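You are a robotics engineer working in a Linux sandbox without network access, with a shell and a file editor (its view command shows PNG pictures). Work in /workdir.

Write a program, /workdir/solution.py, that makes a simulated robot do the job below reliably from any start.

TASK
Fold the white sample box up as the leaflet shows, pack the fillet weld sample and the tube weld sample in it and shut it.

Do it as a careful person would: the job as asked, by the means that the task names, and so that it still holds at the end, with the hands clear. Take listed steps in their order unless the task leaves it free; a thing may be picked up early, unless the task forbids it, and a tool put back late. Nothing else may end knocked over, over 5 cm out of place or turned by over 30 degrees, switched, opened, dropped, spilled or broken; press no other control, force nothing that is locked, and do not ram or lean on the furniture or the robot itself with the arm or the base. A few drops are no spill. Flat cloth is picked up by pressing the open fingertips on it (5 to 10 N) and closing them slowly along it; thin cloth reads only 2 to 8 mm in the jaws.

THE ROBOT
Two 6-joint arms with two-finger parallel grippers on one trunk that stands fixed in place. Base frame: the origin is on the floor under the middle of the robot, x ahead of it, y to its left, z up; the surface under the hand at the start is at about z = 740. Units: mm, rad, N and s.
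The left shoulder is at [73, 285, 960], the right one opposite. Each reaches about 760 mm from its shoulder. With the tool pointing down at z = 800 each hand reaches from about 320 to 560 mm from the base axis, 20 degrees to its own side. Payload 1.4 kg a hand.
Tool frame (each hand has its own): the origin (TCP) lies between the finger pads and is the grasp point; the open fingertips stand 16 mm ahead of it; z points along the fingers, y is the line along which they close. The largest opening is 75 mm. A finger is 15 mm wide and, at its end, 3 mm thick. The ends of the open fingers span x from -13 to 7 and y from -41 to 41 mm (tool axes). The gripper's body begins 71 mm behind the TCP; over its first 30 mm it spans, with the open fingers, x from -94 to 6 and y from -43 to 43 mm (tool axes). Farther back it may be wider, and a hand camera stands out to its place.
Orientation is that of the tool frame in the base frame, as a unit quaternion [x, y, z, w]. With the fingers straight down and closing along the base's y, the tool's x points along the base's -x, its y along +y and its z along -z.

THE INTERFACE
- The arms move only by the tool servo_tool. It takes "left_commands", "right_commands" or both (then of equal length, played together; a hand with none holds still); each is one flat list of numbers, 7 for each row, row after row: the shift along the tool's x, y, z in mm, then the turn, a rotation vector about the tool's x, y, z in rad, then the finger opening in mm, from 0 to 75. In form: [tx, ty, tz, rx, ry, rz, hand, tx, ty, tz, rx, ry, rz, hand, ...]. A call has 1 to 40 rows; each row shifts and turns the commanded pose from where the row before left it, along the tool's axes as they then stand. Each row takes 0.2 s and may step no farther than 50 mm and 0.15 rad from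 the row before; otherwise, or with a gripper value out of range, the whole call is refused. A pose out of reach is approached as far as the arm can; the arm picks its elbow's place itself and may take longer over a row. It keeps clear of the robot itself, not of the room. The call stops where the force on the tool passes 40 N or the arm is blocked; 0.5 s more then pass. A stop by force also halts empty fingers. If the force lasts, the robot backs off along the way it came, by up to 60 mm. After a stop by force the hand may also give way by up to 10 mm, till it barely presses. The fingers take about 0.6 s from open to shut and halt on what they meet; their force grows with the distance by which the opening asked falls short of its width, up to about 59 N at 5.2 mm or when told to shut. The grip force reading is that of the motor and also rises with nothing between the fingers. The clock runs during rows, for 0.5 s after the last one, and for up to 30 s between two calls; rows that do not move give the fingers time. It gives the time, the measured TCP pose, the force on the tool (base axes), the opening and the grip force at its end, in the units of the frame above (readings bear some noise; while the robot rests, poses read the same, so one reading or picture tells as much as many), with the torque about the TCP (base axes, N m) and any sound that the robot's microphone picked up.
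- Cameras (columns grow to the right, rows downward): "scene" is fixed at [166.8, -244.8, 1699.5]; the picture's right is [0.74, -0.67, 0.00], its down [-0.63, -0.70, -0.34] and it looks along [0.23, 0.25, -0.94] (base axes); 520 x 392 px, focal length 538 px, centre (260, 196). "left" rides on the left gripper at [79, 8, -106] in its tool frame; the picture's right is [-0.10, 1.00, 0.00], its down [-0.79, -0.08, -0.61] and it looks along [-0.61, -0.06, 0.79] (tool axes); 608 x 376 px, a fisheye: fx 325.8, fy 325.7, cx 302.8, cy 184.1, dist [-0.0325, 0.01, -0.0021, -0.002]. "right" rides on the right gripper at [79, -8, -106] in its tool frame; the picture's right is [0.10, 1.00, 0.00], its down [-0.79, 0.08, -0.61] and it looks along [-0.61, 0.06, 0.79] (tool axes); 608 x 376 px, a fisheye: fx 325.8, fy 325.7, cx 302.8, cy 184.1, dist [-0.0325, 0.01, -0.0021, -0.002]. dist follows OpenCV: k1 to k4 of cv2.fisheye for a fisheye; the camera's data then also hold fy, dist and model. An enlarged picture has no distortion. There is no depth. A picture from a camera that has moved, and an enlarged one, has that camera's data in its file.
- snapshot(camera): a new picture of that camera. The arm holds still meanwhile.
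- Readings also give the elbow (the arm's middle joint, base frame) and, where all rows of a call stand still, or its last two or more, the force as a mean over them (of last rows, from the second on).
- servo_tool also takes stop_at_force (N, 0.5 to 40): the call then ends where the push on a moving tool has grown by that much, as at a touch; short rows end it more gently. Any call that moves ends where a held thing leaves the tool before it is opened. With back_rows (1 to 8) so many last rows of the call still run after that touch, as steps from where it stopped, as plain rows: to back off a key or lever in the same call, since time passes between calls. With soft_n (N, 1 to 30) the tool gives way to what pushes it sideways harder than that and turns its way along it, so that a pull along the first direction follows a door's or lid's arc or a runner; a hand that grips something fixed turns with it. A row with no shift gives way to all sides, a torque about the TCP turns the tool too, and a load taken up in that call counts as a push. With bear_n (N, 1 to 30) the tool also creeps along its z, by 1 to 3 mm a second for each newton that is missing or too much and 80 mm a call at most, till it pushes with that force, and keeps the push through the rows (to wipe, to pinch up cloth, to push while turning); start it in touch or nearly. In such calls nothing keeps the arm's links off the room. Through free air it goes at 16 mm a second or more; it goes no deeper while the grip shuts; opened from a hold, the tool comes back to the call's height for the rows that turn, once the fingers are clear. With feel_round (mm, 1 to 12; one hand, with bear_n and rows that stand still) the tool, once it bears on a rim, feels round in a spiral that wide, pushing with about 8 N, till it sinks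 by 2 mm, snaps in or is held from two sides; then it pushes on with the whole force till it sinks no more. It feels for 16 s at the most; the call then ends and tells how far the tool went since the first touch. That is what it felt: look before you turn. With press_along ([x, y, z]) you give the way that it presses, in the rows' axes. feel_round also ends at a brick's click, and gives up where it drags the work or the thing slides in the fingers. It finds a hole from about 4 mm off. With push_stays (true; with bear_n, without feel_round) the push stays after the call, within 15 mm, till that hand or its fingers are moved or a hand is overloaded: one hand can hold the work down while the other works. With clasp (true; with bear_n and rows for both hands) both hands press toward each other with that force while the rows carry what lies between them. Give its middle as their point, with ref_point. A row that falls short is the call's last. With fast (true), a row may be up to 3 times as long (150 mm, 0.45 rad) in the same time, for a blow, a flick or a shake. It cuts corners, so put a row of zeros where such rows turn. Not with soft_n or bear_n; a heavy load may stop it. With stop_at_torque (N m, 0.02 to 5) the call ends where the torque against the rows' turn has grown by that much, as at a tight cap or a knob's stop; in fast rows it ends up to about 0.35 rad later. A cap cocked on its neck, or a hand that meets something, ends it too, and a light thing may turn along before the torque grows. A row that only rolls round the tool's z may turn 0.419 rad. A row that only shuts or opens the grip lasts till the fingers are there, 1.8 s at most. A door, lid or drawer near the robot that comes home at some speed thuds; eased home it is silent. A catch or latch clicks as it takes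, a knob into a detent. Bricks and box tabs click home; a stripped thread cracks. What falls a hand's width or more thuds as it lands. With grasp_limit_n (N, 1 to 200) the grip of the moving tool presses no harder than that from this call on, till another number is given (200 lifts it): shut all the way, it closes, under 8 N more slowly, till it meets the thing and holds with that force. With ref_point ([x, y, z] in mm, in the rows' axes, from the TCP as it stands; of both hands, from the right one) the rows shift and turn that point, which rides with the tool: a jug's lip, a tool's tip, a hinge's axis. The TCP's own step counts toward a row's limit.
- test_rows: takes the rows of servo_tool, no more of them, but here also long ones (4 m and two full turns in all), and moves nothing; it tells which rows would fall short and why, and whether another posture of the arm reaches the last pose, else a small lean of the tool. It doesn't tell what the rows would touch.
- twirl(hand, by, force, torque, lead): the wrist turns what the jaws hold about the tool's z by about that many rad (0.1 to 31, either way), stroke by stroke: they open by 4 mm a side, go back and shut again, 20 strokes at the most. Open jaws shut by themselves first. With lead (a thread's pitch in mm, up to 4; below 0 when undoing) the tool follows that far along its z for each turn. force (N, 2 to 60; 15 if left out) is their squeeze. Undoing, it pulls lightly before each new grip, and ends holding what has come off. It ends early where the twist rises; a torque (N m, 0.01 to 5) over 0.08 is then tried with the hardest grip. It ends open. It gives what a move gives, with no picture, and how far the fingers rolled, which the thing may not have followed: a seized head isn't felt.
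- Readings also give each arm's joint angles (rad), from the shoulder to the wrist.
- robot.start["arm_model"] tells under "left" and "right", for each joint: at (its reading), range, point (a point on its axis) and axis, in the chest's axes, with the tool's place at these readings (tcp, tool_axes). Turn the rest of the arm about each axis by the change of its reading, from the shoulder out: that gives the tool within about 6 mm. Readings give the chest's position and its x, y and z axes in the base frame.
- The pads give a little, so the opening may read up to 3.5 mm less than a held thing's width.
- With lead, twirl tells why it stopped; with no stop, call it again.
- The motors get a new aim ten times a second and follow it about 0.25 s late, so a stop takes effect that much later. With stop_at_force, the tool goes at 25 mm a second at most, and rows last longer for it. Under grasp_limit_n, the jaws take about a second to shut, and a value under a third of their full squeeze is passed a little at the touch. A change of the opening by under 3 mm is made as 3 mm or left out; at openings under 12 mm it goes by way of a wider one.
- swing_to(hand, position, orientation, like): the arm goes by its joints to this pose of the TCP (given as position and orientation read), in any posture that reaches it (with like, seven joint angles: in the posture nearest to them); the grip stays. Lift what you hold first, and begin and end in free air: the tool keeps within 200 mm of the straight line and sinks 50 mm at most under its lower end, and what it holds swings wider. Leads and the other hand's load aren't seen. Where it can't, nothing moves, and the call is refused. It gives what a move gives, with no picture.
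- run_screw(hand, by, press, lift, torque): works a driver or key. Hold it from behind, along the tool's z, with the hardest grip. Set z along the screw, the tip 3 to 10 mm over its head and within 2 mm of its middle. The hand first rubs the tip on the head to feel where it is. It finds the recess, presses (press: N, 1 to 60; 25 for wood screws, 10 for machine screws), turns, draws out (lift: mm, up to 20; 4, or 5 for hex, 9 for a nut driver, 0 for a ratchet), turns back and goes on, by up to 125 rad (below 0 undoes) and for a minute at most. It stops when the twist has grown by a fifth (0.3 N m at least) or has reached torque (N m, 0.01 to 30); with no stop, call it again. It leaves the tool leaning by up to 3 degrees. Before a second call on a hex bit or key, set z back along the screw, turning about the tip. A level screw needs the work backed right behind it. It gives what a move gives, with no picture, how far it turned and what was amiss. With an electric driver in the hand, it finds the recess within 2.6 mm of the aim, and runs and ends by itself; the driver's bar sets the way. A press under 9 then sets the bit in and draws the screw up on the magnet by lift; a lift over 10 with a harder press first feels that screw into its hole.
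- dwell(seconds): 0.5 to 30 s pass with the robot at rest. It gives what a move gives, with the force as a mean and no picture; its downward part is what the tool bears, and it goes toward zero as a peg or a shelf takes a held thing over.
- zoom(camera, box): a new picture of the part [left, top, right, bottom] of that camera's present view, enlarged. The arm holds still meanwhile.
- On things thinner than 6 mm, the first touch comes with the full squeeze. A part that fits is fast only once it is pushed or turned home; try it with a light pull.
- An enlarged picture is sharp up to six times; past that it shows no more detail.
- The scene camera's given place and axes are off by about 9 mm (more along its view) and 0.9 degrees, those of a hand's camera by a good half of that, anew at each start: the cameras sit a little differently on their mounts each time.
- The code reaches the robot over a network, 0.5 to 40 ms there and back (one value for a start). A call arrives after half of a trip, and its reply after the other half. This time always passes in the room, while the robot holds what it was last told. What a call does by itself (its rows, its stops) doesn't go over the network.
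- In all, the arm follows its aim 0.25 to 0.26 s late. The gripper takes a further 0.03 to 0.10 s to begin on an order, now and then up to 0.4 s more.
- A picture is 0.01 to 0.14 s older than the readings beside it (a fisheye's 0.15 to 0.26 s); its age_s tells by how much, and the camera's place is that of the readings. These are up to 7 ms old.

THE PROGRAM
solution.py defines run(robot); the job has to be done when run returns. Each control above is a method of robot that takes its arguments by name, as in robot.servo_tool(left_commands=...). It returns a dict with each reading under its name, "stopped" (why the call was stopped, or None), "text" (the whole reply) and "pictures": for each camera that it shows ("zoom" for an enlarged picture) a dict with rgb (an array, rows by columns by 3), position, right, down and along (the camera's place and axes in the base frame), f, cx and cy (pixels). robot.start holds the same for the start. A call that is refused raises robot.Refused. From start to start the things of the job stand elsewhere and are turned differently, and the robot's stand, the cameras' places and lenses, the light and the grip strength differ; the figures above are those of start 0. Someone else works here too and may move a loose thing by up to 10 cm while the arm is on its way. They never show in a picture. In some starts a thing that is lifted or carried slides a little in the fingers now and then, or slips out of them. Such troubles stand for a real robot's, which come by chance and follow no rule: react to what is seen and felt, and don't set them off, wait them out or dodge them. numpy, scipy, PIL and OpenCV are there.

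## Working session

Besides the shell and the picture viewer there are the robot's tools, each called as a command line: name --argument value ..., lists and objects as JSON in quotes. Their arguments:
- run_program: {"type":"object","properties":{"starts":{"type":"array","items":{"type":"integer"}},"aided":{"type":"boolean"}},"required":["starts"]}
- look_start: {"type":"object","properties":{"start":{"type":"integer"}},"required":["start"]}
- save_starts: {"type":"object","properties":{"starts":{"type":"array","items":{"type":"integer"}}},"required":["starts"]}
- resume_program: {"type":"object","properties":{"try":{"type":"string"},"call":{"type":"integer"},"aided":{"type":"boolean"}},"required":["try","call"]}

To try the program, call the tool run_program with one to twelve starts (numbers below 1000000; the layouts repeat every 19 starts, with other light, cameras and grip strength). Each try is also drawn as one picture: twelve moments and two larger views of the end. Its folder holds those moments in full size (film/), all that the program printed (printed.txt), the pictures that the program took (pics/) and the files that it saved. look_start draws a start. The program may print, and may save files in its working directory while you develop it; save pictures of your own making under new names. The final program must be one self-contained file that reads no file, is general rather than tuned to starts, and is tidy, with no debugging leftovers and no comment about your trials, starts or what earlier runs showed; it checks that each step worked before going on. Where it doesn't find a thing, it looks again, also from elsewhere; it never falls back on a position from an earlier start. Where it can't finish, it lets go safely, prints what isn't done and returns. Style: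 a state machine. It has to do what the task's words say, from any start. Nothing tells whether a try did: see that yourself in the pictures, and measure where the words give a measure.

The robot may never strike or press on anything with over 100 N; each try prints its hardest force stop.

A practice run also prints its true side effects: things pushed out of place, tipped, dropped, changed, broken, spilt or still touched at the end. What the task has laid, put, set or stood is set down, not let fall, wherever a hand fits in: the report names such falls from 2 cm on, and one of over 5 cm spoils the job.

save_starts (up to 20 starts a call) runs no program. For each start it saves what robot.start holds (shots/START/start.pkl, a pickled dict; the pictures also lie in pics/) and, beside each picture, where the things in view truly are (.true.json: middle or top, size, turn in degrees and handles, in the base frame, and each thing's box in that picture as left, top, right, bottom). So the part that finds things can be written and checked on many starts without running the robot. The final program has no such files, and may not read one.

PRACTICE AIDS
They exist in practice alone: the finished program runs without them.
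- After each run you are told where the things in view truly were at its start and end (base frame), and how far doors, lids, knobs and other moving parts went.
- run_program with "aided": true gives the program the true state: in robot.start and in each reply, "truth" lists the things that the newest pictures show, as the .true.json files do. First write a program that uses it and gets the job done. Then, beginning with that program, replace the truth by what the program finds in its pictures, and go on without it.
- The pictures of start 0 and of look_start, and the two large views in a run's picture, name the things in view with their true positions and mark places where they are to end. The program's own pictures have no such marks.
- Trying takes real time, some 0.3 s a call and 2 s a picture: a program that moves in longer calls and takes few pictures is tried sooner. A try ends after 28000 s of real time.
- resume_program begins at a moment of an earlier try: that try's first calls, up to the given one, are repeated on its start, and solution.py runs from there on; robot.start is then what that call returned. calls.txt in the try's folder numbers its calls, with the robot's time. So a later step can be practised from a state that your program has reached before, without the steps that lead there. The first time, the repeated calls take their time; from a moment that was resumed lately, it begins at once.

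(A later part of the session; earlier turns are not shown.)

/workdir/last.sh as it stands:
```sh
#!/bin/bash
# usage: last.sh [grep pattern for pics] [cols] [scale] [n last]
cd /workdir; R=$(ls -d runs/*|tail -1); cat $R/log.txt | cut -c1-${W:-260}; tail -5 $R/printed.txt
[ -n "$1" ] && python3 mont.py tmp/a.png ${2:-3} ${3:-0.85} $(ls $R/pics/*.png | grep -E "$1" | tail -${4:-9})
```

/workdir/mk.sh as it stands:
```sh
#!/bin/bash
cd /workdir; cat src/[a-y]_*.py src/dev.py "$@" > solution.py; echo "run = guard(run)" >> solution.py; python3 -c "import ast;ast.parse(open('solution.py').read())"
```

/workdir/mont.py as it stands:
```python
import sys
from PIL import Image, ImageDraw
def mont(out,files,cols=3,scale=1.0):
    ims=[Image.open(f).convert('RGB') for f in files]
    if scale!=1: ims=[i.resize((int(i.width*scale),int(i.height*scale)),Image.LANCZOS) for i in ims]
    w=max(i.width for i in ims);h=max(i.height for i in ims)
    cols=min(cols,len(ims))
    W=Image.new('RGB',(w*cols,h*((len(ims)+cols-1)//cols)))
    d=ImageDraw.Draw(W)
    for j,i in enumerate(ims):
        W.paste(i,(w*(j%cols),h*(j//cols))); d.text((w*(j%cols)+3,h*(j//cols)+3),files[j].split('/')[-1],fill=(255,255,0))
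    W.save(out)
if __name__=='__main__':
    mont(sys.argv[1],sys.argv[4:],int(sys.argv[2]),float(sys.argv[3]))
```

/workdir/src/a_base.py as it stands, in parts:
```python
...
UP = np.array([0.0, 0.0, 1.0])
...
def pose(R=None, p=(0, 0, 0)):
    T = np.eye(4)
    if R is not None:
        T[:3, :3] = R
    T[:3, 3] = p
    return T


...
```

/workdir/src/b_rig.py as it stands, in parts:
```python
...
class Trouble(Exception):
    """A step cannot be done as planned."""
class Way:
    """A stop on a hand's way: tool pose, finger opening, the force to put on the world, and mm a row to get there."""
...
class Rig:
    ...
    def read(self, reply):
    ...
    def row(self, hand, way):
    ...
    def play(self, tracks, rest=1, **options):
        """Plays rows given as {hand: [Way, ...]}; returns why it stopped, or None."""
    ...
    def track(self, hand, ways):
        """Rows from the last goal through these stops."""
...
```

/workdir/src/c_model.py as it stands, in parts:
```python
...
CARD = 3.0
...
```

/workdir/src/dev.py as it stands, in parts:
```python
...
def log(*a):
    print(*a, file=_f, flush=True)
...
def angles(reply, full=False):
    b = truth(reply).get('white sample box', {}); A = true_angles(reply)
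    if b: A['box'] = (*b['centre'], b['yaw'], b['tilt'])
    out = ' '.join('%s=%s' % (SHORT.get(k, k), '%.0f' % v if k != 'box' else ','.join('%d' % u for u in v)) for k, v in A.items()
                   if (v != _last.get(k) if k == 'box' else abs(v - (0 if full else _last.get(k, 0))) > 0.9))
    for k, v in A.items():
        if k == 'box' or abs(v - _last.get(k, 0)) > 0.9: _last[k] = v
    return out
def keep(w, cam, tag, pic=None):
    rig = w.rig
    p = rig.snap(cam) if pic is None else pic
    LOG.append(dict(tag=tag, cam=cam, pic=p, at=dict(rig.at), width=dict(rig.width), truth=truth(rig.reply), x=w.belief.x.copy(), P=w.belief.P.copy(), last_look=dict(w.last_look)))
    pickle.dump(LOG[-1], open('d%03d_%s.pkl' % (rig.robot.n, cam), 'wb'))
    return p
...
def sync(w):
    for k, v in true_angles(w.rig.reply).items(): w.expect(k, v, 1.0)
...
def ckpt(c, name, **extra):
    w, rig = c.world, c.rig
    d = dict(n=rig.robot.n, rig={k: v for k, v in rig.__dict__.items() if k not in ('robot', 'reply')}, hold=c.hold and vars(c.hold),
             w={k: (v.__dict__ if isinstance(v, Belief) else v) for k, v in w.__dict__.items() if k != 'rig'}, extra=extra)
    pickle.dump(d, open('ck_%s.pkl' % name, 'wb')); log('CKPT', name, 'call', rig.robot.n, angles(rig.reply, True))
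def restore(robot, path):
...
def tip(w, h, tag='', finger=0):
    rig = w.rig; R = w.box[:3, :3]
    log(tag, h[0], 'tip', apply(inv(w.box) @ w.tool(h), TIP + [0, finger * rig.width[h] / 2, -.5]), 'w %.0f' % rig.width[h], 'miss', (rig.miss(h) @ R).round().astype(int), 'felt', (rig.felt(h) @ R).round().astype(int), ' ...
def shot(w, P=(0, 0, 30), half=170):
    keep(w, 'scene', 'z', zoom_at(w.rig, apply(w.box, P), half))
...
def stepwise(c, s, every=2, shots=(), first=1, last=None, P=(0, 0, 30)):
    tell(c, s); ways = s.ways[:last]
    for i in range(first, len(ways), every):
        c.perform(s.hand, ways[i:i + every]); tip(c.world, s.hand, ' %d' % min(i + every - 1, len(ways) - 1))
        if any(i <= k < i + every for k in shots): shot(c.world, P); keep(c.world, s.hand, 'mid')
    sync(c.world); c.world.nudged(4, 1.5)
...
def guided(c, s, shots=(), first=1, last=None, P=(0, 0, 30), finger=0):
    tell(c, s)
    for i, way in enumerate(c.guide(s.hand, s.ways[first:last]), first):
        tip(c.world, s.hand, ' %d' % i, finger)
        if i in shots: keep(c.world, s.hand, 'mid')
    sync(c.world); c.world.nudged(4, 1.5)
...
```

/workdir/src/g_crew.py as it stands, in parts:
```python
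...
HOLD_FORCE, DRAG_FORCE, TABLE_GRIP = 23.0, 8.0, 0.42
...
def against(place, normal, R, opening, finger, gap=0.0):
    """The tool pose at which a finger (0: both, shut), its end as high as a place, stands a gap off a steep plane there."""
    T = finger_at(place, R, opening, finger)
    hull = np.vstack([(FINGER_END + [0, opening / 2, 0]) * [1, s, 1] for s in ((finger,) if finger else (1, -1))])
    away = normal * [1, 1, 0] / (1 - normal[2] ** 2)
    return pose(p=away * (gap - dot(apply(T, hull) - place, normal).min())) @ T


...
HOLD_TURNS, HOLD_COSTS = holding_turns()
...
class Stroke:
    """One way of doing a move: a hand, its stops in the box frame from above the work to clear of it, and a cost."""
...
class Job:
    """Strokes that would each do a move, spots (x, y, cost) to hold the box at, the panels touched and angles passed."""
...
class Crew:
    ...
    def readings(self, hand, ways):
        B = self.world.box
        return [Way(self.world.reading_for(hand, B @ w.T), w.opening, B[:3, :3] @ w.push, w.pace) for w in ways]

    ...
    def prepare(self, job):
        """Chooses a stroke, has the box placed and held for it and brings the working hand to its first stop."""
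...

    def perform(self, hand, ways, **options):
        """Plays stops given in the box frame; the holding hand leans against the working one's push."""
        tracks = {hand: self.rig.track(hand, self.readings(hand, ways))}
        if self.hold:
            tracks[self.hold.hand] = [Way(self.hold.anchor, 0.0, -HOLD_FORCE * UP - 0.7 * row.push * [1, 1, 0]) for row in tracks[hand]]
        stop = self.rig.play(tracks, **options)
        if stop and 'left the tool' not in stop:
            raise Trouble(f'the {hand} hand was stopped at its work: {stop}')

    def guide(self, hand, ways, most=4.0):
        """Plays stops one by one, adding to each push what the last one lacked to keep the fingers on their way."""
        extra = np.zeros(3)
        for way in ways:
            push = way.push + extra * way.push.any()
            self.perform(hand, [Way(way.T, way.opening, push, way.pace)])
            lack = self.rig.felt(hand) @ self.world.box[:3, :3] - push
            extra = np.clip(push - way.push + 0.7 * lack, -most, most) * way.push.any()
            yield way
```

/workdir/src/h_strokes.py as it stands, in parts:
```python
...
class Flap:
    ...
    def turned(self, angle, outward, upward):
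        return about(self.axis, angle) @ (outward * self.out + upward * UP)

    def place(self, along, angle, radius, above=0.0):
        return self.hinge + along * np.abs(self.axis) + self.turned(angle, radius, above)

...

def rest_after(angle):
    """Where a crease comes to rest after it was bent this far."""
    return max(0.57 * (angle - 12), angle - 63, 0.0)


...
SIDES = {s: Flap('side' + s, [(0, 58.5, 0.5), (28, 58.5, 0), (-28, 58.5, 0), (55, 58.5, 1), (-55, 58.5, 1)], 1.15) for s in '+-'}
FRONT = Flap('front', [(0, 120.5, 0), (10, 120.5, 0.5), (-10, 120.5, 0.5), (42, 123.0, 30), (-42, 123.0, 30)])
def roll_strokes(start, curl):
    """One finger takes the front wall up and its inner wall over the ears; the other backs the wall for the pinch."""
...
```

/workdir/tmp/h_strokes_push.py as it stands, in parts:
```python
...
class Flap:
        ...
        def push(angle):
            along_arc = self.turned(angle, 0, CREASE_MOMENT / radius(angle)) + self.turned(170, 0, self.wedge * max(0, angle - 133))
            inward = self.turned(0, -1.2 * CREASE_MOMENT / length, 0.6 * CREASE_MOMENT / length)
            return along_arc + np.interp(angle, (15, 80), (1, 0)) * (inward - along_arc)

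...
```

```bash
cd /workdir && cat src/e_world.py src/d_fit.py
```

```text
# The filter's state: the box, its creases, the scene camera's error and, for each arm, its errors.
BOX, ANGLES, SCENE = slice(0, 3), slice(3, 17), slice(17, 23)
ARM = {'left': 23, 'right': 51}
OFFSET, SAG, FOOT, MOUNT, PLAY = 0, 6, 10, 16, 22
ARM_SIGMA = np.array([0.02, 0.02, 0.02, 0.04, 0.03, 0.03] + [0.002, 0.002, 0.015, 0.01] + [4.0] * 3 + [0.012] * 3
                     + [3.5] * 3 + [0.006] * 3 + [0.0035, 0.003, 0.003, 0.009, 0.006, 0.006])
SCENE_SIGMA = np.array([8.0, 8.0, 12.0, 0.012, 0.012, 0.012])
TIP_CORNER = np.array([6.0, 38.8, 16.0])
SETTLE = (14, 10, 7, 5, 4, 3, 3)


def skew(v):
    return np.array([[0, -v[2], v[1]], [v[2], 0, -v[0]], [-v[1], v[0], 0]])


def joint_slip(hand, q, x, play):
    """How far the joints truly stand from their readings, and the weight's torque on the four that it bends."""
    e = x[ARM[hand]:ARM[hand] + len(ARM_SIGMA)]
    T, points, axes = arm_at(hand, q)
    p = np.moveaxis(points, -2, 0)
    masses = (((p[1] + p[2]) / 2, 1.4, 1), ((p[2] + p[3]) / 2, 1.0, 2), (p[4], 0.6, 3), (p[4] + 66 * T[..., :3, 2], 0.8, 5))
    load = np.stack([sum(-9.81e-3 * m * dot(cross(c - p[j], UP), axes[..., j, :]) for c, m, last in masses if last >= j)
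                     for j in range(1, 5)], -1)
    slip = e[OFFSET:SAG] + play * e[PLAY:] + 0 * q
    slip[..., 1:5] += e[SAG:FOOT] * load
    return slip, load


def foot_error(hand, x):
    e = x[ARM[hand] + FOOT:ARM[hand] + MOUNT]
    return pose(p=e[:3]) @ turned_about(ROOT * [1, SIDE[hand], 1], e[3:])


def arm_truth(hand, read, x, play=1.0):
    """The true tool pose for a read one, and how a point riding on the tool moves with the arm's errors."""
    q = joints_for(hand, read)[0]
    slip, load = joint_slip(hand, q, x, play)
    points, axes = arm_at(hand, q)[1:]

    def jacobian(at):
        J = np.zeros((6, len(ARM_SIGMA)))
        J[:, OFFSET:SAG] = np.vstack([cross(axes, at - points).T, axes.T])
        J[:, SAG:FOOT] = J[:, 1:5] * load
        J[:, FOOT:MOUNT] = np.eye(6)
        J[:3, FOOT + 3:MOUNT] = -skew(at - points[0])
        J[:, PLAY:] = J[:, OFFSET:SAG] * play
        return J

    return foot_error(hand, x) @ arm_at(hand, q + slip)[0], jacobian


class Belief:
    """A mean and a covariance, with how well they explained the last pictures."""

    def __init__(self, x, P):
        self.x, self.P = x.copy(), P.copy()
        self.seen, self.matched = np.zeros(len(NAMES)), np.zeros(len(NAMES))
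        self.share = self.score = 0.0

    def loosen(self, index, sigma, value=None):
        """Adds doubt to one entry; with a value, starts it afresh."""
        if value is not None:
            self.x[index] = value
            self.P[index, :] = self.P[:, index] = 0
        self.P[index, index] += sigma ** 2

    def panel_share(self, name):
        k = NAMES.index(name)
        return self.matched[k] / max(self.seen[k], 1.0)


class World:
    """What is known of the box and of the robot's own errors, kept up from pictures."""

    def __init__(self, rig):
        self.rig = rig
        sigma = np.concatenate([[200.0, 200.0, 1.0], np.full(14, 0.3), SCENE_SIGMA, ARM_SIGMA, ARM_SIGMA])
        self.belief = Belief(np.zeros(len(sigma)), np.diag(sigma ** 2))
        self.mount = {h: pose(aim([-0.6095, -0.0598 * SIDE[h], 0.7906], [-0.787, -0.0767 * SIDE[h], -0.6124]),
                              [79.4, 7.8 * SIDE[h], -106.3]) for h in HANDS}
        self.last_look = {h: rig.at[h].copy() for h in HANDS}
        self.clutter = np.zeros((0, 3))

    @property
    def box(self):
        return box_pose(self.belief.x)

    @property
    def angles(self):
        return dict(zip(CREASES, self.belief.x[ANGLES]))

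    def expect(self, crease, value, sigma):
        self.belief.loosen(3 + CREASES.index(crease), sigma, value)

    def nudged(self, mm, degrees):
        """The box may have moved by about this much."""
        for index, sigma in enumerate((mm, mm, math.radians(degrees))):
            self.belief.loosen(index, sigma)

    def free_for(self, shifts):
        centre = self.belief.x[:2] + shifts[:, :2]
        return (centre[:, 0] > 280) & (centre[:, 0] < 470) & (centre[:, 1] > -20) & (centre[:, 1] < 200)

    def kept_play(self, hand, read):
        step = inv(self.last_look[hand]) @ read
        return 0.8 * math.exp(-np.linalg.norm(step[:3, 3]) / 150 - np.linalg.norm(rotvec(step[:3, :3])) / 0.6)

    def tool(self, hand, read=None):
        read = self.rig.at[hand] if read is None else read
        return arm_truth(hand, read, self.belief.x, self.kept_play(hand, read))[0]

    def joints(self, hand, T, play=0.0):
        """The joint readings at which the tool truly stands at T, and the arm's stretch left."""
        true, stretch = joints_for(hand, inv(foot_error(hand, self.belief.x)) @ T)
        q = true - joint_slip(hand, true, self.belief.x, play)[0]
        return true - joint_slip(hand, q, self.belief.x, play)[0], stretch

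    def reading_for(self, hand, T):
        """The pose that the readings show when the tool truly stands at T."""
        rough = arm_at(hand, self.joints(hand, T)[0])[0]
        return arm_at(hand, self.joints(hand, T, self.kept_play(hand, rough))[0])[0]

    def camera(self, view, x):
        """The true place of a view's camera, and its twist by the state."""
        J = np.zeros((6, len(x)))
        if view.read is None:
            J[:, SCENE] = np.eye(6)
            e, T = x[SCENE], view.cam.T
            return pose(rot(e[3:]) @ T[:3, :3], T[:3, 3] + e[:3]), J
        first = ARM[view.name]
        tool, jacobian = arm_truth(view.name, view.read, x)
        C = tool @ self.true_mount(view.name, x)
        J[:, first:first + len(ARM_SIGMA)] = jacobian(C[:3, 3])
        J[:3, first + MOUNT:first + MOUNT + 3] = J[3:, first + MOUNT + 3:first + PLAY] = tool[:3, :3]
        return C, J

    def true_mount(self, hand, x):
        e, M = x[ARM[hand] + MOUNT:ARM[hand] + PLAY], self.mount[hand]
        return pose(rot(e[3:]) @ M[:3, :3], M[:3, 3] + e[:3])

    def view(self, name, picture):
        """Prepares a picture: notes the hand's pose and blanks out what the robot hides."""
        cam, b = Camera(picture), self.belief
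        view = View(name, cam, None if name == 'scene' else cam.T @ inv(self.mount[name]))
        if view.read is not None:
            kept = self.kept_play(name, view.read)
            part = slice(ARM[name] + PLAY, ARM[name] + len(ARM_SIGMA))
            b.x[part] *= kept
            b.P[part, :] *= kept
            b.P[:, part] *= kept
            b.P[part, part] += (1 - kept ** 2) * np.diag(ARM_SIGMA[PLAY:] ** 2)
            self.last_look[name] = view.read
        back = inv(self.camera(view, b.x)[0])
        for h in HANDS:
            if h == name:
                hulls = [apply(inv(self.true_mount(h, b.x)), p) for p in gripper_hulls(self.rig.width[h])]
            else:
                hulls = [apply(back, p) for p in arm_hulls(h, self.tool(h), self.rig.width[h])]
            view.usable[hull_mask(cam, hulls, 4)] = 0
        return view

    def fit(self, views, prior, start=None, reaches=SETTLE):
        """The belief after laying the model's edges on those in the views."""
        x = (prior.x if start is None else start).copy()
        root = np.linalg.cholesky(prior.P + 1e-12 * np.eye(len(x)))
        information = np.eye(len(x))
        for reach in reaches:
            rows = []
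            for view in views:
                C, twist = self.camera(view, x)
                index, uv, normal, J_view, J_state, density = project_edges(view, C, x[:17])
                if len(index):
                    shift, strength = nearest_edges(view, uv, normal, reach)
                    J = J_view @ twist
                    J[:, :17] += J_state
                    rows.append((J @ root, shift, strength * density))
            if not rows:
                break
            J, shift, weight = (np.concatenate(part) for part in zip(*rows))
            pull = np.linalg.solve(root, prior.x - x)
            step = np.zeros(len(x))
            for width in (0.6 * reach, 0.4 * reach, 0.25 * reach):
                w = weight / (1 + ((shift - J @ step) / width) ** 2) ** 2 / (2.0 + 0.3 * reach * reach)
                information = np.eye(len(x)) + (J.T * w) @ J
                step = np.linalg.solve(information, pull + J.T @ (w * shift))
            x += root @ step
        result = Belief(x, root @ np.linalg.solve(information, root.T))
        result.P = (result.P + result.P.T) / 2
        for view in views:
            index, uv, normal, _, _, density = project_edges(view, self.camera(view, x)[0], x[:17])
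            if len(index):
                shift, strength = nearest_edges(view, uv, normal, 3)
                hit = density * strength * np.exp(-0.5 * (shift / 1.2) ** 2)
                result.seen += np.bincount(EDGE_PANEL[index], density, len(NAMES))
                result.matched += np.bincount(EDGE_PANEL[index], hit, len(NAMES))
        result.share = result.matched.sum() / max(result.seen.sum(), 1.0)
        surprise = np.sum(np.linalg.solve(root, x - prior.x) ** 2)
        result.score = result.matched.sum() - 0.3 * result.seen.sum() - 0.5 * surprise
        return result

    def see_fingertips(self, hand, picture):
        """Finds how the hand's camera sits from where the open fingertips show; True if both did."""
        cam, b = Camera(picture), self.belief
        corners = np.array([TIP_CORNER * [1, s, 1] + [0, s * (self.rig.width[hand] - 75) / 2, 0] for s in (1, -1)])

        def shown(x):
            return cam.pixels(apply(inv(self.true_mount(hand, x)), corners))

        found = [fingertip(cam.rgb, uv) for uv in shown(b.x)]
        if any(tip is None for tip in found):
            return False
        J = np.zeros((4, len(b.x)))
        for k in range(ARM[hand] + MOUNT, ARM[hand] + PLAY):
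            step = 1e-3 * np.eye(len(b.x))[k]
            J[:, k] = (shown(b.x + step) - shown(b.x)).ravel() / 1e-3
        miss = (np.array(found) - shown(b.x)).ravel()
        S = J @ b.P @ J.T + 0.6 ** 2 * np.eye(4)
        if miss @ np.linalg.solve(S, miss) > 25:
            return False
        gain = b.P @ J.T @ np.linalg.inv(S)
        b.x += gain @ miss
        b.P -= gain @ S @ gain.T
        return True


def fingertip(rgb, near, reach=30):
    """The point of the dark finger that rises into the window round near, or None."""
    left, top = int(near[0]) - reach, int(near[1]) - reach
    zoom = 4
    grey = cv2.resize(rgb[top:top + 2 * reach + 20, left:left + 2 * reach, 0].astype(np.float32), None,
                      fx=zoom, fy=zoom, interpolation=cv2.INTER_CUBIC)
    dark, light = np.percentile(grey[-20 * zoom:], 15), np.median(grey[:reach * zoom])
    if light < 1.6 * dark + 15:
        return None
    count, labels, stats, _ = cv2.connectedComponentsWithStats((grey < (dark + light) / 2).astype(np.uint8))
    rising = [k for k in range(1, count) if stats[k, 1] + stats[k, 3] == len(grey) and stats[k, 1] > 2 * zoom]
    if not rising:
        return None
    k = max(rising, key=lambda k: stats[k, 4])
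    row = stats[k, 1]
    widths = [np.sum(labels[min(row + d * zoom, len(grey) - 1)] == k) / zoom for d in (2, 12)]
    if not (3 < widths[0] < 12 and 9 < widths[1] < 24):
        return None
    column = np.flatnonzero(labels[row + zoom] == k).mean()
    return np.array([left + (column + 0.5) / zoom - 0.5, top + row / zoom - 0.5])


NAMES = list(PANELS)
CREASES = NAMES[1:]
SLOTS = [[(s * 24.0, -77.0), (s * 24.0, -72.4), (s * 60.8, -72.4), (s * 60.8, -77.0)][::s] for s in (1, -1)]
TABS = [(-59.0, -26.0), (26.0, 59.0)]


def anticlockwise(points):
    p = np.array(points, float)
    area = np.sum(p[:, 0] * np.roll(p[:, 1], -1) - p[:, 1] * np.roll(p[:, 0], -1))
    return p if area > 0 else p[::-1]


OUTLINES = [anticlockwise(PANELS[n][3]) for n in NAMES]


def depth_inside(outline, xy):
    """How far points lie inside a convex outline (below zero: outside)."""
    side = np.roll(outline, -1, 0) - outline
    normal = np.column_stack([-side[:, 1], side[:, 0]]) / np.linalg.norm(side, axis=1)[:, None]
    return (xy @ normal.T - np.sum(outline * normal, 1)).min(-1)


def edge_samples(spacing=3.0):
    """Points along the cut edges of the blank: panel, place and outward normal."""
    loops = list(enumerate(OUTLINES)) + [(0, anticlockwise(s)[::-1]) for s in SLOTS]
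    panel, place, normal = [], [], []
    for k, loop in loops:
        for a, b in zip(loop, np.roll(loop, -1, 0)):
            length = np.linalg.norm(b - a)
            count = max(1, int(length / spacing))
            out = np.array([b[1] - a[1], a[0] - b[0]]) / length
            for p in a + np.outer((np.arange(count) + 0.5) / count, b - a):
                if any(depth_inside(o, p + 0.6 * out) > 0 for j, o in enumerate(OUTLINES) if j != k):
                    continue
                if NAMES[k] == 'inner' and out[1] < -0.9 and any(lo < p[0] < hi for lo, hi in TABS):
                    p = p + 2.5 * out
                panel.append(k), place.append(p), normal.append(out)
    return np.array(panel), np.array(place), np.array(normal)


EDGE_PANEL, EDGE_PLACE, EDGE_NORMAL = edge_samples()


def moved_by(crease, name):
    while name is not None and name != crease:
        name = PANELS[name][0]
    return name == crease


MOVED = np.array([[moved_by(c, n) for n in NAMES] for c in CREASES])


def hidden_by_panels(eye, points, own, poses):
    hidden = np.zeros(len(points), bool)
    for k, T in enumerate(poses):
        back = inv(T)
        e, p = apply(back, eye), apply(back, points)
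        crossing = (e[2] * p[:, 2] < 0) & (np.abs(p[:, 2]) > 0.3) & (own != k)
        if crossing.any():
            s = e[2] / (e[2] - p[crossing, 2])
            hit = e[:2] + s[:, None] * (p[crossing, :2] - e[:2])
            hidden[crossing] |= depth_inside(OUTLINES[k], hit) > -1.5
    return hidden


def gripper_hulls(opening):
    """Convex pieces that cover the fingers and the body, in the tool frame."""
    pieces = []
    for s in (1, -1):
        rings = [(16, -13, 7, 3.5), (-8, -24, 7, 9), (-62, -75, 7, 33)]
        corners = [[(x, s * (opening / 2 + y), z) for x in (lo, hi) for y in (0, thick)] for z, lo, hi, thick in rings]
        pieces += [corners[0] + corners[1], corners[1] + corners[2]]
    reach = max(45, opening / 2 + 36)
    pieces.append([(x, y, z) for x in (-94, 7) for y in (-reach, reach) for z in (-64, -100)])
    return [np.array(p, float) for p in pieces]


def arm_hulls(hand, tool, opening):
    """Convex pieces that cover a whole arm, in the base frame."""
    cube = np.array([(x, y, z) for x in (-1, 1) for y in (-1, 1) for z in (-1, 1)], float)
    lens = np.array([85.0, 8.0 * SIDE[hand], -112.0])
    pieces = gripper_hulls(opening) + [cube * (40, 40, 50) + (-CRANK, 0, -140), cube * 18 + lens,
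                                       np.vstack([cube * 7 + lens, cube * 7 + (-10, 0, -125)])]
    points = joint_axes(hand, tool)[0]
    links = [np.vstack([points[i] + cube * r, points[i + 1] + cube * r]) for i, r in ((0, 50), (1, 42), (2, 38), (3, 45))]
    return [apply(tool, p) for p in pieces] + links


def hull_mask(cam, hulls, margin):
    """Pixels covered by convex pieces given in the camera's frame."""
    mask = np.zeros(cam.size[::-1], np.uint8)
    for P in hulls:
        i, j = np.triu_indices(len(P), 1)
        dense = np.concatenate([P[i] + s * (P[j] - P[i]) for s in (0, 0.25, 0.5, 0.75, 1)])
        dense = dense[dense[:, 2] > 5]
        if len(dense) > 2:
            uv = np.clip(cam.pixels(dense), -4000, 4000)
            cv2.fillConvexPoly(mask, cv2.convexHull(np.round(uv).astype(np.int32)), 1)
    return cv2.dilate(mask, np.ones((2 * margin + 1,) * 2, np.uint8)) > 0


def sample(image, uv):
    uv = np.asarray(uv, np.float32)
    flat = uv.reshape(-1, 2)
    pad = -len(flat) % 256
    grid = np.concatenate([flat, np.zeros((pad, 2), np.float32)]).reshape(-1, 256, 2)
    out = cv2.remap(image, grid[..., 0], grid[..., 1], cv2.INTER_LINEAR, borderMode=cv2.BORDER_REPLICATE)
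    return out.reshape(-1, *image.shape[2:])[:len(flat)].reshape(uv.shape[:-1] + image.shape[2:])


class View:
    """A picture made ready for fitting; read is the tool's pose by the readings, for a hand's camera."""

    def __init__(self, name, cam, read=None):
        self.name, self.cam, self.read = name, cam, read
        smooth = cv2.GaussianBlur(cam.rgb.astype(np.float32), (0, 0), 0.8)
        self.white = np.log(smooth[..., 2] + 25.0)
        self.usable = np.zeros(cam.size[::-1], np.float32)
        self.usable[3:-3, 3:-3] = 1


def box_pose(x):
    return pose(rot([0, 0, x[2]]), [x[0], x[1], TABLE])


def project_edges(view, C, state):
    """The visible edge samples in a view: index, pixel, normal in the picture, and Jacobians along that normal."""
    B = box_pose(state)
    frames = panel_poses(dict(zip(CREASES, state[3:])))
    poses = np.array([B @ frames[n] for n in NAMES])
    eye = C[:3, 3]
    height = np.einsum('ki,ki->k', eye - poses[:, :3, 3], poses[:, :3, 2])
    M = poses[EDGE_PANEL]
    local = np.column_stack([EDGE_PLACE, CARD / 2 * np.sign(height)[EDGE_PANEL]])
    P = np.einsum('nij,nj->ni', M[:, :3, :3], local) + M[:, :3, 3]
    Q = (P - eye) @ C[:3, :3]
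    uv = view.cam.pixels(Q)
    index = np.flatnonzero((Q[:, 2] > 10) & (sample(view.usable, uv) > 0.99))
    index = index[~hidden_by_panels(eye, P[index], EDGE_PANEL[index], poses)]
    P, Q, uv, M = P[index], Q[index], uv[index], M[index]
    D = np.stack([view.cam.pixels(Q + 0.1 * C[k, :3]) - uv for k in range(3)], -1) / 0.1
    out = np.einsum('nij,nj->ni', M[:, :3, :2], EDGE_NORMAL[index])
    along = np.einsum('nij,nj->ni', D, cross(M[:, :3, 2], out))
    length = np.linalg.norm(along, axis=1)
    normal = np.column_stack([along[:, 1], -along[:, 0]]) / np.maximum(length, 1e-9)[:, None]
    normal *= np.sign(np.einsum('ni,nij,nj->n', normal, D, out))[:, None]
    g = np.einsum('ni,nij->nj', normal, D)
    J_view = -np.column_stack([g, cross(P - eye, g)])
    J_state = np.zeros((len(P), 3 + len(CREASES)))
    J_state[:, :2] = g[:, :2]
    J_state[:, 2] = cross(P - B[:3, 3], g)[:, 2]
    for c, name in enumerate(CREASES):
        _, point, axis, _ = PANELS[name]
        T = poses[c + 1]
        lever = cross(T[:3, :2] @ axis, P - apply(T, [*point, 0.0]))
        J_state[:, 3 + c] = np.sum(lever * g, 1) * MOVED[c, EDGE_PANEL[index]] * math.pi / 180
    return index, uv, normal, J_view, J_state, np.minimum(1.0, length)


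def edge_profiles(view, uv, normal, reach):
    """The drop in whiteness across each edge sample, for every whole-pixel offset up to reach."""
    offsets = np.arange(-reach - 2, reach + 3)
    line = uv[:, None] + offsets[None, :, None] * normal[:, None]
    white, usable = sample(view.white, line), sample(view.usable, line) > 0.99
    return (white[:, :-2] - white[:, 2:]) * usable[:, :-2] * usable[:, 2:]


def nearest_edges(view, uv, normal, reach):
    drop = edge_profiles(view, uv, normal, reach)
    offsets = np.arange(-reach, reach + 1)
    mid = drop[:, 1:-1]
    peak = (mid >= drop[:, :-2]) & (mid > drop[:, 2:]) & (mid > 0.06)
    merit = peak * np.minimum(mid, 0.2) * np.exp(-0.5 * (offsets / (0.7 * reach)) ** 2)
    best, n = merit.argmax(1), np.arange(len(uv))
    a, b, c = drop[n, best], drop[n, best + 1], drop[n, best + 2]
    shift = offsets[best] + 0.5 * (a - c) / np.minimum(a - 2 * b + c, -1e-6) * (merit[n, best] > 0)
    return shift, np.minimum(1.0, b / 0.15) * (merit[n, best] > 0)
```

```bash
cd /workdir && tail -8 runs/042_start1/calls.txt | cut -c1-600; grep "!! call" runs/042_start1/log.txt | cut -c1-700; grep CKPT runs/039_start1/log.txt; W=150; head -30 runs/040_start1/log.txt | cut -c1-150 | grep -v "  look"
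```

```text
257 658.0 s servo_tool
258 659.5 s servo_tool
259 661.7 s servo_tool
260 663.8 s servo_tool
261 663.8 s snapshot
262 663.9 s zoom
263 666.6 s servo_tool
264 668.8 s servo_tool
   !! call 264 servo_tool None :: right hand out of reach, approached as far as the arm can: row 1 (row 1: the arm can't take that pose from this posture; short by 0.0 mm and 0.122 rad)
CKPT front call 186 S+=81 S-=76 be+=78 be-=78 fe+=81 fe-=76 F=26
CKPT preroll call 204 S+=81 S-=76 be+=78 be-=78 fe+=81 fe-=76 F=27 box=330,-8,741,36,0
CKPT roll call 228 S+=81 S-=76 be+=78 be-=78 fe+=81 fe-=76 F=27
  RESEED, share 0.41
stroke right z[  0   0 -10] x[-10   0   0] hold [35. 35.] z[ 3 -5 -8] felt [  2.   0. -25.]
 1 r tip [  15.2 -208.3   46.9] w 66 miss [ 3  0 -2] felt [0 0 1] | S+=81 S-=76 be+=78 be-=78 fe+=81 fe-=76 F=27 box=330,-8,741,36,0
 2 r tip [  13.4 -196.    42.3] w 66 miss [4 0 2] felt [1 0 1] | 
 3 r tip [  15.6 -181.5   68.8] w 66 miss [ 2  1 -1] felt [1 1 2] | F=38 box=330,-7,741,36,0
 4 r tip [  16.5 -161.9   89.3] w 66 miss [ 2  1 -3] felt [1 1 2] | F=49 T=2 I=2
 5 r tip [  16.7 -136.   105.2] w 66 miss [ 1 -1 -5] felt [1 1 1] | fe+=83 fe-=80 F=61 T=4 I=4
 6 r tip [  16.9 -110.5  113.4] w 66 miss [ 1  0 -5] felt [1 1 0] | fe+=86 fe-=84 F=72 T=6 I=6
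 7 r tip [ 18.5 -80.6 114.5] w 66 miss [ 0 -3 -5] felt [ 0  1 -2] | fe+=89 fe-=88 F=86
 8 r tip [ 19.2 -58.4 108.6] w 66 miss [-1 -4 -2] felt [ 0  2 -1] | fe-=100 F=93 T=13 I=11
 9 r tip [ 19.1 -43.6  97.6] w 66 miss [-1 -4 -1] felt [ 0  1 -2] | fe-=101 T=30 I=14
 10 r tip [ 18.2 -37.5  83.6] w 66 miss [ 0 -1 -1] felt [ 0  0 -2] | S-=78 fe-=106 T=48
 11 r tip [ 18.5 -35.2  74.1] w 66 miss [ 0  4 -8] felt [ 0 -1 -5] | S-=79 fe-=106 T=46 I=30
 12 r tip [ 18.5 -37.1  65.4] w 66 miss [  0   3 -13] felt [ 0 -2 -9] | T=31 I=58
 13 r tip [ 18.1 -34.7  62.5] w 45 miss [  0  -3 -18] felt [  0  -2 -14] | S-=80 fe-=105 T=29 I=63
 14 r tip [ 18.4 -39.6  60.6] w 40 miss [  0  -4 -24] felt [  1  -2 -16] | fe-=104 T=24 I=71
 15 r tip [ 18.5 -47.8  59.9] w 33 miss [  0  -4 -29] felt [  2  -3 -18] | fe-=101 T=12 I=87
 16 r tip [ 18.8 -55.7  60.4] w 26 miss [  0  -4 -33] felt [  2  -3 -19] | S-=82 fe-=100 F=92 T=10 I=91
 17 r tip [ 19.8 -68.5  63.7] w 11 miss [ -1  -3 -40] felt [  3  -2 -19] | S+=83 S-=82 fe-=102 T=31 I=69
 18 r tip [ 19.8 -65.1  63.6] w 11 miss [ -1  -6 -39] felt [  4   0 -18] | fe-=104 T=32 I=68
 19 r tip [ 19.1 -67.6  63.8] w 11 miss [ -1  -4 -40] felt [  1  -1 -15] | 
 20 r tip [ 19.2 -64.3  63.5] w 32 miss [ -1   2 -40] felt [  1   0 -14] | T=35 I=65
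 21 r tip [ 16.7 -66.   99.6] w 32 miss [1 4 0] felt [0 0 1] | fe-=82 F=52 T=23 I=47
CKPT roll call 233 S+=83 S-=83 be+=78 be-=78 fe-=82 F=52 T=23 I=47
```

```bash
cd /workdir && python3 - <<'E'
import re
s=open('src/g_crew.py').read()
old=s[s.index("    def perform(self"):s.index("    def guide(self")]
new='''    def perform(self, hand, ways, **options):
        """Plays stops given in the box frame; the holding hand leans against the working one's push."""
        rows = self.rig.track(hand, self.readings(hand, ways))
        for _ in range(3):
            tracks = {hand: rows}
            if self.hold:
                tracks[self.hold.hand] = [Way(self.hold.anchor, 0.0, -HOLD_FORCE * UP - 0.7 * row.push * [1, 1, 0]) for row in rows]
            stop = self.rig.play(tracks, **options)
            if not stop:
                return
            if 'left the tool' not in stop and stop != 'out of reach':
                break
            at, width = self.rig.at[hand][:3, 3], self.rig.width[hand]
            rows = rows[np.argmin([np.linalg.norm(row.T[:3, 3] - at) + abs(row.opening - width) / 2 for row in rows]):]
        raise Trouble(f'the {hand} hand was stopped at its work: {stop}')

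'''
s=s.replace(old,new)
open('src/g_crew.py','w').write(s)
s=open('src/h_strokes.py').read()
old="def rest_after(angle):"
new='''    def nudge_job(self, start):
        """Shut fingers push the standing wall in from outside, so that it rests as upright as its crease lets it."""
        strokes = []
        for hand, R, cost, along in ((h, R, c, a) for h in HANDS for R, c in zip(HOLD_TURNS, HOLD_COSTS) if c < 1 for a in (0,)):
            def way(angle, gap, force=0.0, rise=0.0, pace=6.0):
                T = against(self.place(along, angle, 44, -CARD / 2), self.turned(angle, 0, -1), R, 0.0, 0, gap)
                return Way(pose(p=rise * UP) @ T, 0.0, -force * self.out, pace)

            ways = [way(start, 14, rise=45), way(start, 14, pace=14), way(91, 0, 1.5), way(91, 0, 3), way(91, 0, 3), way(85, 10),
                    way(85, 12, rise=45, pace=14)]
            strokes.append(Stroke(hand, ways, cost))
        return Job(strokes, [(x, y, 0.0) for x in (-30, 30) for y in (-40, 0, 40, 180)], self.panels)


def rest_after(angle):'''
s=s.replace("\n\n"+old,"\n"+new)
open('src/h_strokes.py','w').write(s)
E
cat > exp9.py <<'E'


def run(robot):
    c, w, rig = restore(robot, '039/preroll'); sync(w)
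    for sg in '-+':
        stepwise(c, c.prepare(SIDES[sg].nudge_job(w.angles['side' + sg])), 1)
    ckpt(c, 'nudged')
    A = w.angles
    s = c.prepare(Job(roll_strokes(A['front'], A['top'] + A['inner']), [(x, y, y / 100) for x in (-35, 0, 35) for y in (15, 35, 55)], FRONT.panels + ['front ear+', 'front ear-'], [{'front': 90}, {'front': 90, 'top': 90}]))
    ckpt(c, 'preroll')
    guided(c, s, finger=np.sign(s.ways[0].T[1, 1]))
    keep(w, s.hand, ''); shot(w, (0, -70, 30), 110); ckpt(c, 'rolled')
E
./mk.sh exp9.py
```

```text
(no output)
```

resume_program --try "039_start1" --call 204 --aided true

```text
start 1: the program ran to its end; ended at 747 s after 69 calls; force stops 0; side effects: sample box is still touched; picture: runs/043_start1/film.png
truly, at the start (base frame, mm): white sample box middle [375.0, 14.0, 741.0], turned 35.0 degrees; fillet weld sample middle [452.0, -250.0, 749.0], turned 143.0 degrees; white sample box inside top [374.0, 16.0, 743.0], turned 35.0 degrees; tube weld sample middle [317.0, -239.0, 751.0], turned -115.0 degrees; white sample box left back ear middle [227.0, 41.0, 741.0], turned to 0.0 degrees (shut 90.0, open 0.0); white sample box back wall middle [311.0, 105.0, 741.0], turned to -0.0 degrees (shut 90.0, open 0.0); white sample box left side middle [289.0, -47.0, 741.0], turned to -0.0 degrees (shut 90.0, open 0.0); white sample box left lid wing middle [171.0, 139.0, 741.0], turned to 0.0 degrees (shut 90.0, open 0.0); white sample box lid middle [249.0, 191.0, 741.0], turned to 0.0 degrees (shut 90.0, open 0.0); white sample box right back ear middle [398.0, 163.0, 741.0], turned to 0.0 degrees (shut 90.0, open 0.0); white sample box left front ear middle [351.0, -134.0, 741.0], turned to -0.0 degrees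 (shut 90.0, open 0.0); white sample box right side middle [461.0, 76.0, 741.0], turned to -0.0 degrees (shut 90.0, open 0.0); white sample box front wall middle [439.0, -76.0, 741.0], turned to -0.0 degrees (shut 90.0, open 0.0); white sample box right lid wing middle [324.0, 248.0, 741.0], turned to 0.0 degrees (shut 90.0, open 0.0); white sample box wall top middle [458.0, -102.0, 741.0], turned to -0.0 degrees (shut 90.0, open 0.0); white sample box inner wall middle [476.0, -128.0, 741.0], turned to -0.0 degrees (shut 90.0, open 0.0)
truly, at the end (base frame, mm): white sample box middle [343.0, -8.0, 741.0], turned 37.0 degrees; fillet weld sample middle [458.0, -185.0, 749.0], turned 144.0 degrees; white sample box inside top [342.0, -6.0, 743.0], turned 37.0 degrees; tube weld sample middle [317.0, -239.0, 751.0], turned -115.0 degrees; white sample box inner wall middle [403.0, -87.0, 812.0], turned to 71.1 degrees (shut 90.0, open 0.0); white sample box right back ear middle [332.0, 89.0, 772.0], turned to 77.7 degrees (shut 90.0, open 0.0); white sample box left back ear middle [252.0, 29.0, 773.0], turned to 77.8 degrees (shut 90.0, open 0.0); white sample box back wall middle [277.0, 81.0, 742.0], turned to 0.0 degrees (shut 90.0, open 0.0); white sample box wall top middle [415.0, -103.0, 790.0], turned to 16.2 degrees (shut 90.0, open 0.0); white sample box right front ear middle [431.0, -43.0, 772.0], turned to 84.8 degrees (shut 90.0, open 0.0); white sample box right side middle [406.0, 39.0, 771.0], turned to 86.9 degrees (shut 90.0, open 0.0); white sample box left side middle [280.0, -56.0, 771.0], turned to 84.0 degrees (shut 90.0, open 0.0); white sample box front wall middle [404.0, -88.0, 764.0], turned to 51.0 degrees (shut 90.0, open 0.0);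 white sample box left front ear middle [353.0, -104.0, 773.0], turned to 82.5 degrees (shut 90.0, open 0.0); white sample box lid middle [213.0, 165.0, 742.0], turned to -0.0 degrees (shut 90.0, open 0.0); white sample box right lid wing middle [286.0, 224.0, 742.0], turned to 0.1 degrees (shut 90.0, open 0.0)
truly, parts that move: white sample box left back ear turns from 90 (shut) to 0 (open) degrees: 0 at the start, 0 to 77.8 on the way, 77.8 at the end; white sample box back wall turns from 90 (shut) to 0 (open) degrees: -0 at the start, -0 to -0 on the way, 0 at the end; white sample box left side turns from 90 (shut) to 0 (open) degrees: -0 at the start, -0 to 86.9 on the way, 84 at the end; white sample box left lid wing turns from 90 (shut) to 0 (open) degrees: 0 at the start, 0 to 0 on the way, 0 at the end; white sample box lid turns from 90 (shut) to 0 (open) degrees: 0 at the start, 0 to 0 on the way, -0 at the end; white sample box right back ear turns from 90 (shut) to 0 (open) degrees: 0 at the start, 0 to 77.7 on the way, 77.7 at the end; white sample box left front ear turns from 90 (shut) to 0 (open) degrees: -0 at the start, -0 to 96.8 on the way, 82.5 at the end; white sample box right side turns from 90 (shut) to 0 (open) degrees: -0 at the start, -0 to 88.4 on the way, 86.9 at the end
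```

```bash
cd /workdir && W=150 ./last.sh | grep -v "  look" | cut -c1-150
```

```text
  RESEED, share 0.51
stroke right z[  0   0 -10] x[ 0 10  0] hold [ 30. 180.] z[ -2   3 -10] felt [  0.   0. -21.]
 1 r tip [-132.2    0.1   44.2] w 0 miss [2 0 0] felt [ 1  0 -1] | S+=81 S-=76 be+=78 be-=78 fe+=81 fe-=76 F=27 box=330,-8,742,36,0
 2 r tip [-85.7   1.5  48. ] w 0 miss [-7 -1 -2] felt [1 0 0] | S-=86 fe-=78
 3 r tip [-85.    1.1  47.9] w 0 miss [-7 -1 -2] felt [2 0 0] | F=25
 4 r tip [-84.9   1.1  47.9] w 0 miss [-7 -1 -2] felt [2 0 0] | 
 5 r tip [-109.4    0.5   47.1] w 0 miss [-2  0 -2] felt [ 0  0 -1] | S-=84 fe-=76
 6 r tip [-112.9    0.7   92.8] w 0 miss [ 0 -1 -3] felt [ 0  0 -1] | 
  RESEED, share 0.46
stroke left z[  0   0 -10] x[ 0 10  0] hold [ 30. 180.] z[  2   3 -10] felt [ -0.  -1. -21.]
 1 l tip [119.9   0.5  44.6] w 0 miss [ 1 -1  0] felt [0 0 1] | 
 2 l tip [85.4  0.9 43.4] w 0 miss [ 7 -1  2] felt [0 0 1] | S+=87
 3 l tip [83.7  0.9 43.5] w 0 miss [ 9 -1  2] felt [-2  0  1] | S+=88
 4 l tip [83.6  0.9 43.5] w 0 miss [ 9 -1  2] felt [-2  0  1] | 
 5 l tip [108.5   1.2  44.8] w 0 miss [ 3 -1  0] felt [1 0 1] | 
 6 l tip [110.3   1.6  87. ] w 0 miss [ 3 -2  3] felt [0 0 3] | 
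CKPT nudged call 233 S+=88 be+=78 be-=78 fe+=81 fe-=76 F=25
DRAG [25.  0.  0.]
  -> box=344,-8,742,37,0
  RESEED, share 0.38
CKPT preroll call 250 S+=88 S-=84 be+=78 be-=78 fe+=81 fe-=76 F=25 box=344,-8,741,37,0
stroke right z[  0   0 -10] x[-10   0   0] hold [ 0. 35.] z[  0  -3 -10] felt [ -0.   1. -23.]
 1 r tip [  18.2 -206.6   45.6] w 66 miss [ 0 -2 -3] felt [ 0  0 -1] | 
 2 r tip [  14.  -195.8   43. ] w 66 miss [ 4 -1  0] felt [0 1 2] | F=26
 3 r tip [  14.6 -180.9   67.5] w 66 miss [ 3 -1 -1] felt [0 1 2] | S+=86 S-=82 F=38
 4 r tip [  16.  -159.5   90.9] w 66 miss [ 2 -1 -5] felt [0 1 3] | S+=85 S-=80 fe+=83 fe-=79 F=50 T=3 I=2
 5 r tip [  15.7 -135.   107.4] w 66 miss [ 2 -1 -7] felt [0 1 2] | S+=84 S-=78 fe+=85 fe-=82 F=62 T=4 I=4
 6 r tip [  15.3 -108.5  116.4] w 66 miss [ 3 -1 -8] felt [0 1 2] | fe+=87 fe-=85 F=73 T=6 I=5
 7 r tip [ 16.2 -80.1 118.6] w 66 miss [ 2 -1 -9] felt [0 1 0] | fe+=89 fe-=88 F=85 T=7 I=6
 8 r tip [ 16.1 -59.1 110.2] w 66 miss [ 2 -3 -3] felt [0 2 1] | fe+=96 fe-=93 F=91 T=14 I=12
 9 r tip [ 15.8 -48.6 102.5] w 66 miss [ 2  0 -6] felt [ 0  1 -1] | fe+=101 fe-=95 T=24 I=14
 10 r tip [ 15.6 -38.4  89.7] w 66 miss [ 2  0 -8] felt [ 0  0 -2] | fe-=97 T=31 I=28
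 11 r tip [ 15.7 -34.5  70.4] w 66 miss [ 2  3 -5] felt [ 0 -1 -3] | fe+=93 fe-=94 T=22 I=64
 12 r tip [ 15.9 -37.6  62.9] w 66 miss [  2   3 -11] felt [ 0 -1 -5] | fe+=92 fe-=93 T=19 I=76
 13 r tip [ 15.6 -36.   55.1] w 45 miss [  3  -2 -11] felt [ 1 -1 -7] | S-=80 I=88
 14 r tip [ 15.7 -42.7  51.2] w 39 miss [  3  -2 -15] felt [  1   0 -11] | fe-=91 T=16 I=97
 15 r tip [ 16.  -50.4  49.3] w 32 miss [  2  -2 -19] felt [  2   0 -13] | S-=82 fe+=90 fe-=90 F=90 I=104
 16 r tip [ 16.2 -58.6  48.8] w 24 miss [  2  -2 -22] felt [  2  -1 -13] | S-=83 fe+=90 fe-=90 T=18 I=112
 17 r tip [ 16.1 -65.3  48.7] w 18 miss [  2  -3 -24] felt [  3  -2 -12] | S+=85 S-=85 T=26 I=116
 18 r tip [ 16.5 -66.2  48.7] w 14 miss [  2  -4 -24] felt [  3   0 -11] | S+=86 S-=86 T=32 I=119
 19 r tip [ 15.9 -69.6  49. ] w 11 miss [  2  -2 -25] felt [ 1 -1 -7] | S+=87 S-=87 T=37 I=125
 20 r tip [ 15.  -58.1  30.6] w 32 miss [ 3 -3 -6] felt [ 0 -1  0] | T=29 I=123
 21 r tip [ 16.4 -61.7 100.4] w 32 miss [2 0 0] felt [0 0 2] | S-=84 fe+=85 fe-=82 F=51 T=16 I=71 box=343,-8,741,37,0
CKPT rolled call 273 S+=87 S-=84 be+=78 be-=78 fe+=85 fe-=82 F=51 T=16 I=71
```

```bash
cd /workdir
cat > exp9.py <<'E'


def run(robot):
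    c, w, rig = restore(robot, '042/squeezed')
    T = pickle.load(open('/workdir/runs/042_start1/ck_squeezed.pkl', 'rb'))['extra']['T']
    log(T)
    c.perform('right', [Way(T, 14)], rest=3); tip(w, 'right', 'open')
    T = pose(p=(0, 0, -15)) @ T
    for push in (3, 8, 12):
        c.perform('right', [Way(T, 14, -push * UP, 5)], rest=2); tip(w, 'right', 'down %d' % push)
    for op in (9, 0):
        c.perform('right', [Way(T, op, -5 * UP)], rest=4); tip(w, 'right', 'sq %d %.0f' % (op, rig.squeeze['right']))
    shot(w, (0, -70, 30), 110)
    ckpt(c, 'deep', T=T)
    for op, z in ((16, 0), (30, 0)):
        c.perform('right', [Way(pose(p=z * UP) @ T, op)], rest=3); tip(w, 'right', 'open %d' % op)
E
./mk.sh exp9.py
```

```text
(no output)
```

resume_program --try "042_start1" --call 262 --aided true

```text
start 1: the program ran to its end; ended at 678 s after 9 calls; force stops 0; side effects: sample box is still touched; sample box inner is still touched; picture: runs/044_start1/film.png
truly, at the start (base frame, mm): white sample box middle [375.0, 14.0, 741.0], turned 35.0 degrees; fillet weld sample middle [452.0, -250.0, 749.0], turned 143.0 degrees; white sample box inside top [374.0, 16.0, 743.0], turned 35.0 degrees; tube weld sample middle [317.0, -239.0, 751.0], turned -115.0 degrees; white sample box left back ear middle [227.0, 41.0, 741.0], turned to 0.0 degrees (shut 90.0, open 0.0); white sample box back wall middle [311.0, 105.0, 741.0], turned to -0.0 degrees (shut 90.0, open 0.0); white sample box left side middle [289.0, -47.0, 741.0], turned to -0.0 degrees (shut 90.0, open 0.0); white sample box left lid wing middle [171.0, 139.0, 741.0], turned to 0.0 degrees (shut 90.0, open 0.0); white sample box lid middle [249.0, 191.0, 741.0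], turned to 0.0 degrees (shut 90.0, open 0.0); white sample box right back ear middle [398.0, 163.0, 741.0], turned to 0.0 degrees (shut 90.0, open 0.0); white sample box left front ear middle [351.0, -134.0, 741.0], turned to -0.0 degrees (shut 90.0, open 0.0); white sample box right side middle [461.0, 76.0, 741.0], turned to -0.0 degrees (shut 90.0, open 0.0); white sample box front wall middle [439.0, -76.0, 741.0], turned to -0.0 degrees (shut 90.0, open 0.0); white sample box right lid wing middle [324.0, 248.0, 741.0], turned to 0.0 degrees (shut 90.0, open 0.0); white sample box wall top middle [458.0, -102.0, 741.0], turned to -0.0 degrees (shut 90.0, open 0.0); white sample box inner wall middle [476.0, -128.0, 741.0], turned to -0.0 degrees (shut 90.0, open 0.0)
truly, at the end (base frame, mm): white sample box middle [330.0, -8.0, 741.0], turned 36.0 degrees; fillet weld sample middle [458.0, -185.0, 749.0], turned 144.0 degrees; white sample box inside top [329.0, -7.0, 743.0], turned 36.0 degrees; tube weld sample middle [317.0, -239.0, 751.0], turned -115.0 degrees; white sample box front wall middle [379.0, -74.0, 771.0], turned to 89.6 degrees (shut 90.0, open 0.0); white sample box inner wall middle [371.0, -63.0, 777.0], turned to 115.1 degrees (shut 90.0, open 0.0); white sample box wall top middle [377.0, -72.0, 802.0], turned to 48.5 degrees (shut 90.0, open 0.0); white sample box left front ear middle [338.0, -100.0, 772.0], turned to 89.6 degrees (shut 90.0, open 0.0); white sample box right front ear middle [416.0, -43.0, 772.0], turned to 89.6 degrees (shut 90.0, open 0.0); white sample box right back ear middle [320.0, 89.0, 772.0], turned to 77.7 degrees (shut 90.0, open 0.0); white sample box left back ear middle [241.0, 31.0, 772.0], turned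 to 77.8 degrees (shut 90.0, open 0.0); white sample box right side middle [393.0, 38.0, 771.0], turned to 87.8 degrees (shut 90.0, open 0.0); white sample box back wall middle [265.0, 81.0, 741.0], turned to 0.0 degrees (shut 90.0, open 0.0); white sample box left side middle [268.0, -54.0, 771.0], turned to 87.7 degrees (shut 90.0, open 0.0); white sample box lid middle [203.0, 166.0, 741.0], turned to -0.0 degrees (shut 90.0, open 0.0); white sample box right lid wing middle [277.0, 225.0, 742.0], turned to 0.1 degrees (shut 90.0, open 0.0)
truly, parts that move: white sample box left back ear turns from 90 (shut) to 0 (open) degrees: 0 at the start, 0 to 77.8 on the way, 77.8 at the end; white sample box back wall turns from 90 (shut) to 0 (open) degrees: -0 at the start, -0.1 to -0 on the way, 0 at the end; white sample box left side turns from 90 (shut) to 0 (open) degrees: -0 at the start, -0 to 87.8 on the way, 87.7 at the end; white sample box left lid wing turns from 90 (shut) to 0 (open) degrees: 0 at the start, 0 to 0 on the way, 0 at the end; white sample box lid turns from 90 (shut) to 0 (open) degrees: 0 at the start, 0 to 0.1 on the way, -0 at the end; white sample box right back ear turns from 90 (shut) to 0 (open) degrees: 0 at the start, 0 to 77.7 on the way, 77.7 at the end; white sample box left front ear turns from 90 (shut) to 0 (open) degrees: -0 at the start, -0 to 95.9 on the way, 89.6 at the end; white sample box right side turns from 90 (shut) to 0 (open) degrees: -0 at the start, -0 to 87.8 on the way, 87.8 at the end
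```

```bash
cd /workdir && W=190 ./last.sh "zoom" 1 1 1 | grep -v "  look"
```

```text
[[ -1.    0.    0.   -1.5]
 [  0.    1.    0.2 -80.2]
 [  0.    0.2  -1.   39.1]
 [  0.    0.    0.    1. ]]
open r tip [ -2.3 -76.2  25.6] w 14 miss [ 2 -1 -2] felt [0 0 1] | S+=88 S-=88 be+=78 be-=78 fe+=90 fe-=90 F=90 T=51 I=122 box=330,-7,741,36,0
down 3 r tip [ -2.2 -76.4  24.5] w 13 miss [  2  -1 -16] felt [ 1  0 -7] | T=53 I=120
down 8 r tip [ -2.4 -76.4  21.6] w 14 miss [  2  -1 -13] felt [  1   0 -12] | 
down 12 r tip [ -2.3 -77.3  17.8] w 12 miss [  2  -1 -10] felt [  1   1 -12] | T=57 box=330,-7,742,36,0
sq 9 35 r tip [ -3.3 -77.3   2.6] w 13 miss [ 3 -1  5] felt [1 1 0] | T=56 box=330,-8,741,36,0
sq 0 59 r tip [ -3.3 -77.3   2.6] w 13 miss [ 3 -1  5] felt [1 1 0] | 
CKPT deep call 269 S+=88 S-=88 be+=78 be-=78 fe+=90 fe-=90 F=90 T=56 I=120
open 16 r tip [ -3.9 -76.3   4.1] w 15 miss [ 4 -1  4] felt [0 0 3] | T=53 I=122
open 30 r tip [ -3.7 -74.8   4.4] w 30 miss [ 4 -3  4] felt [0 0 3] | T=48 I=115
```

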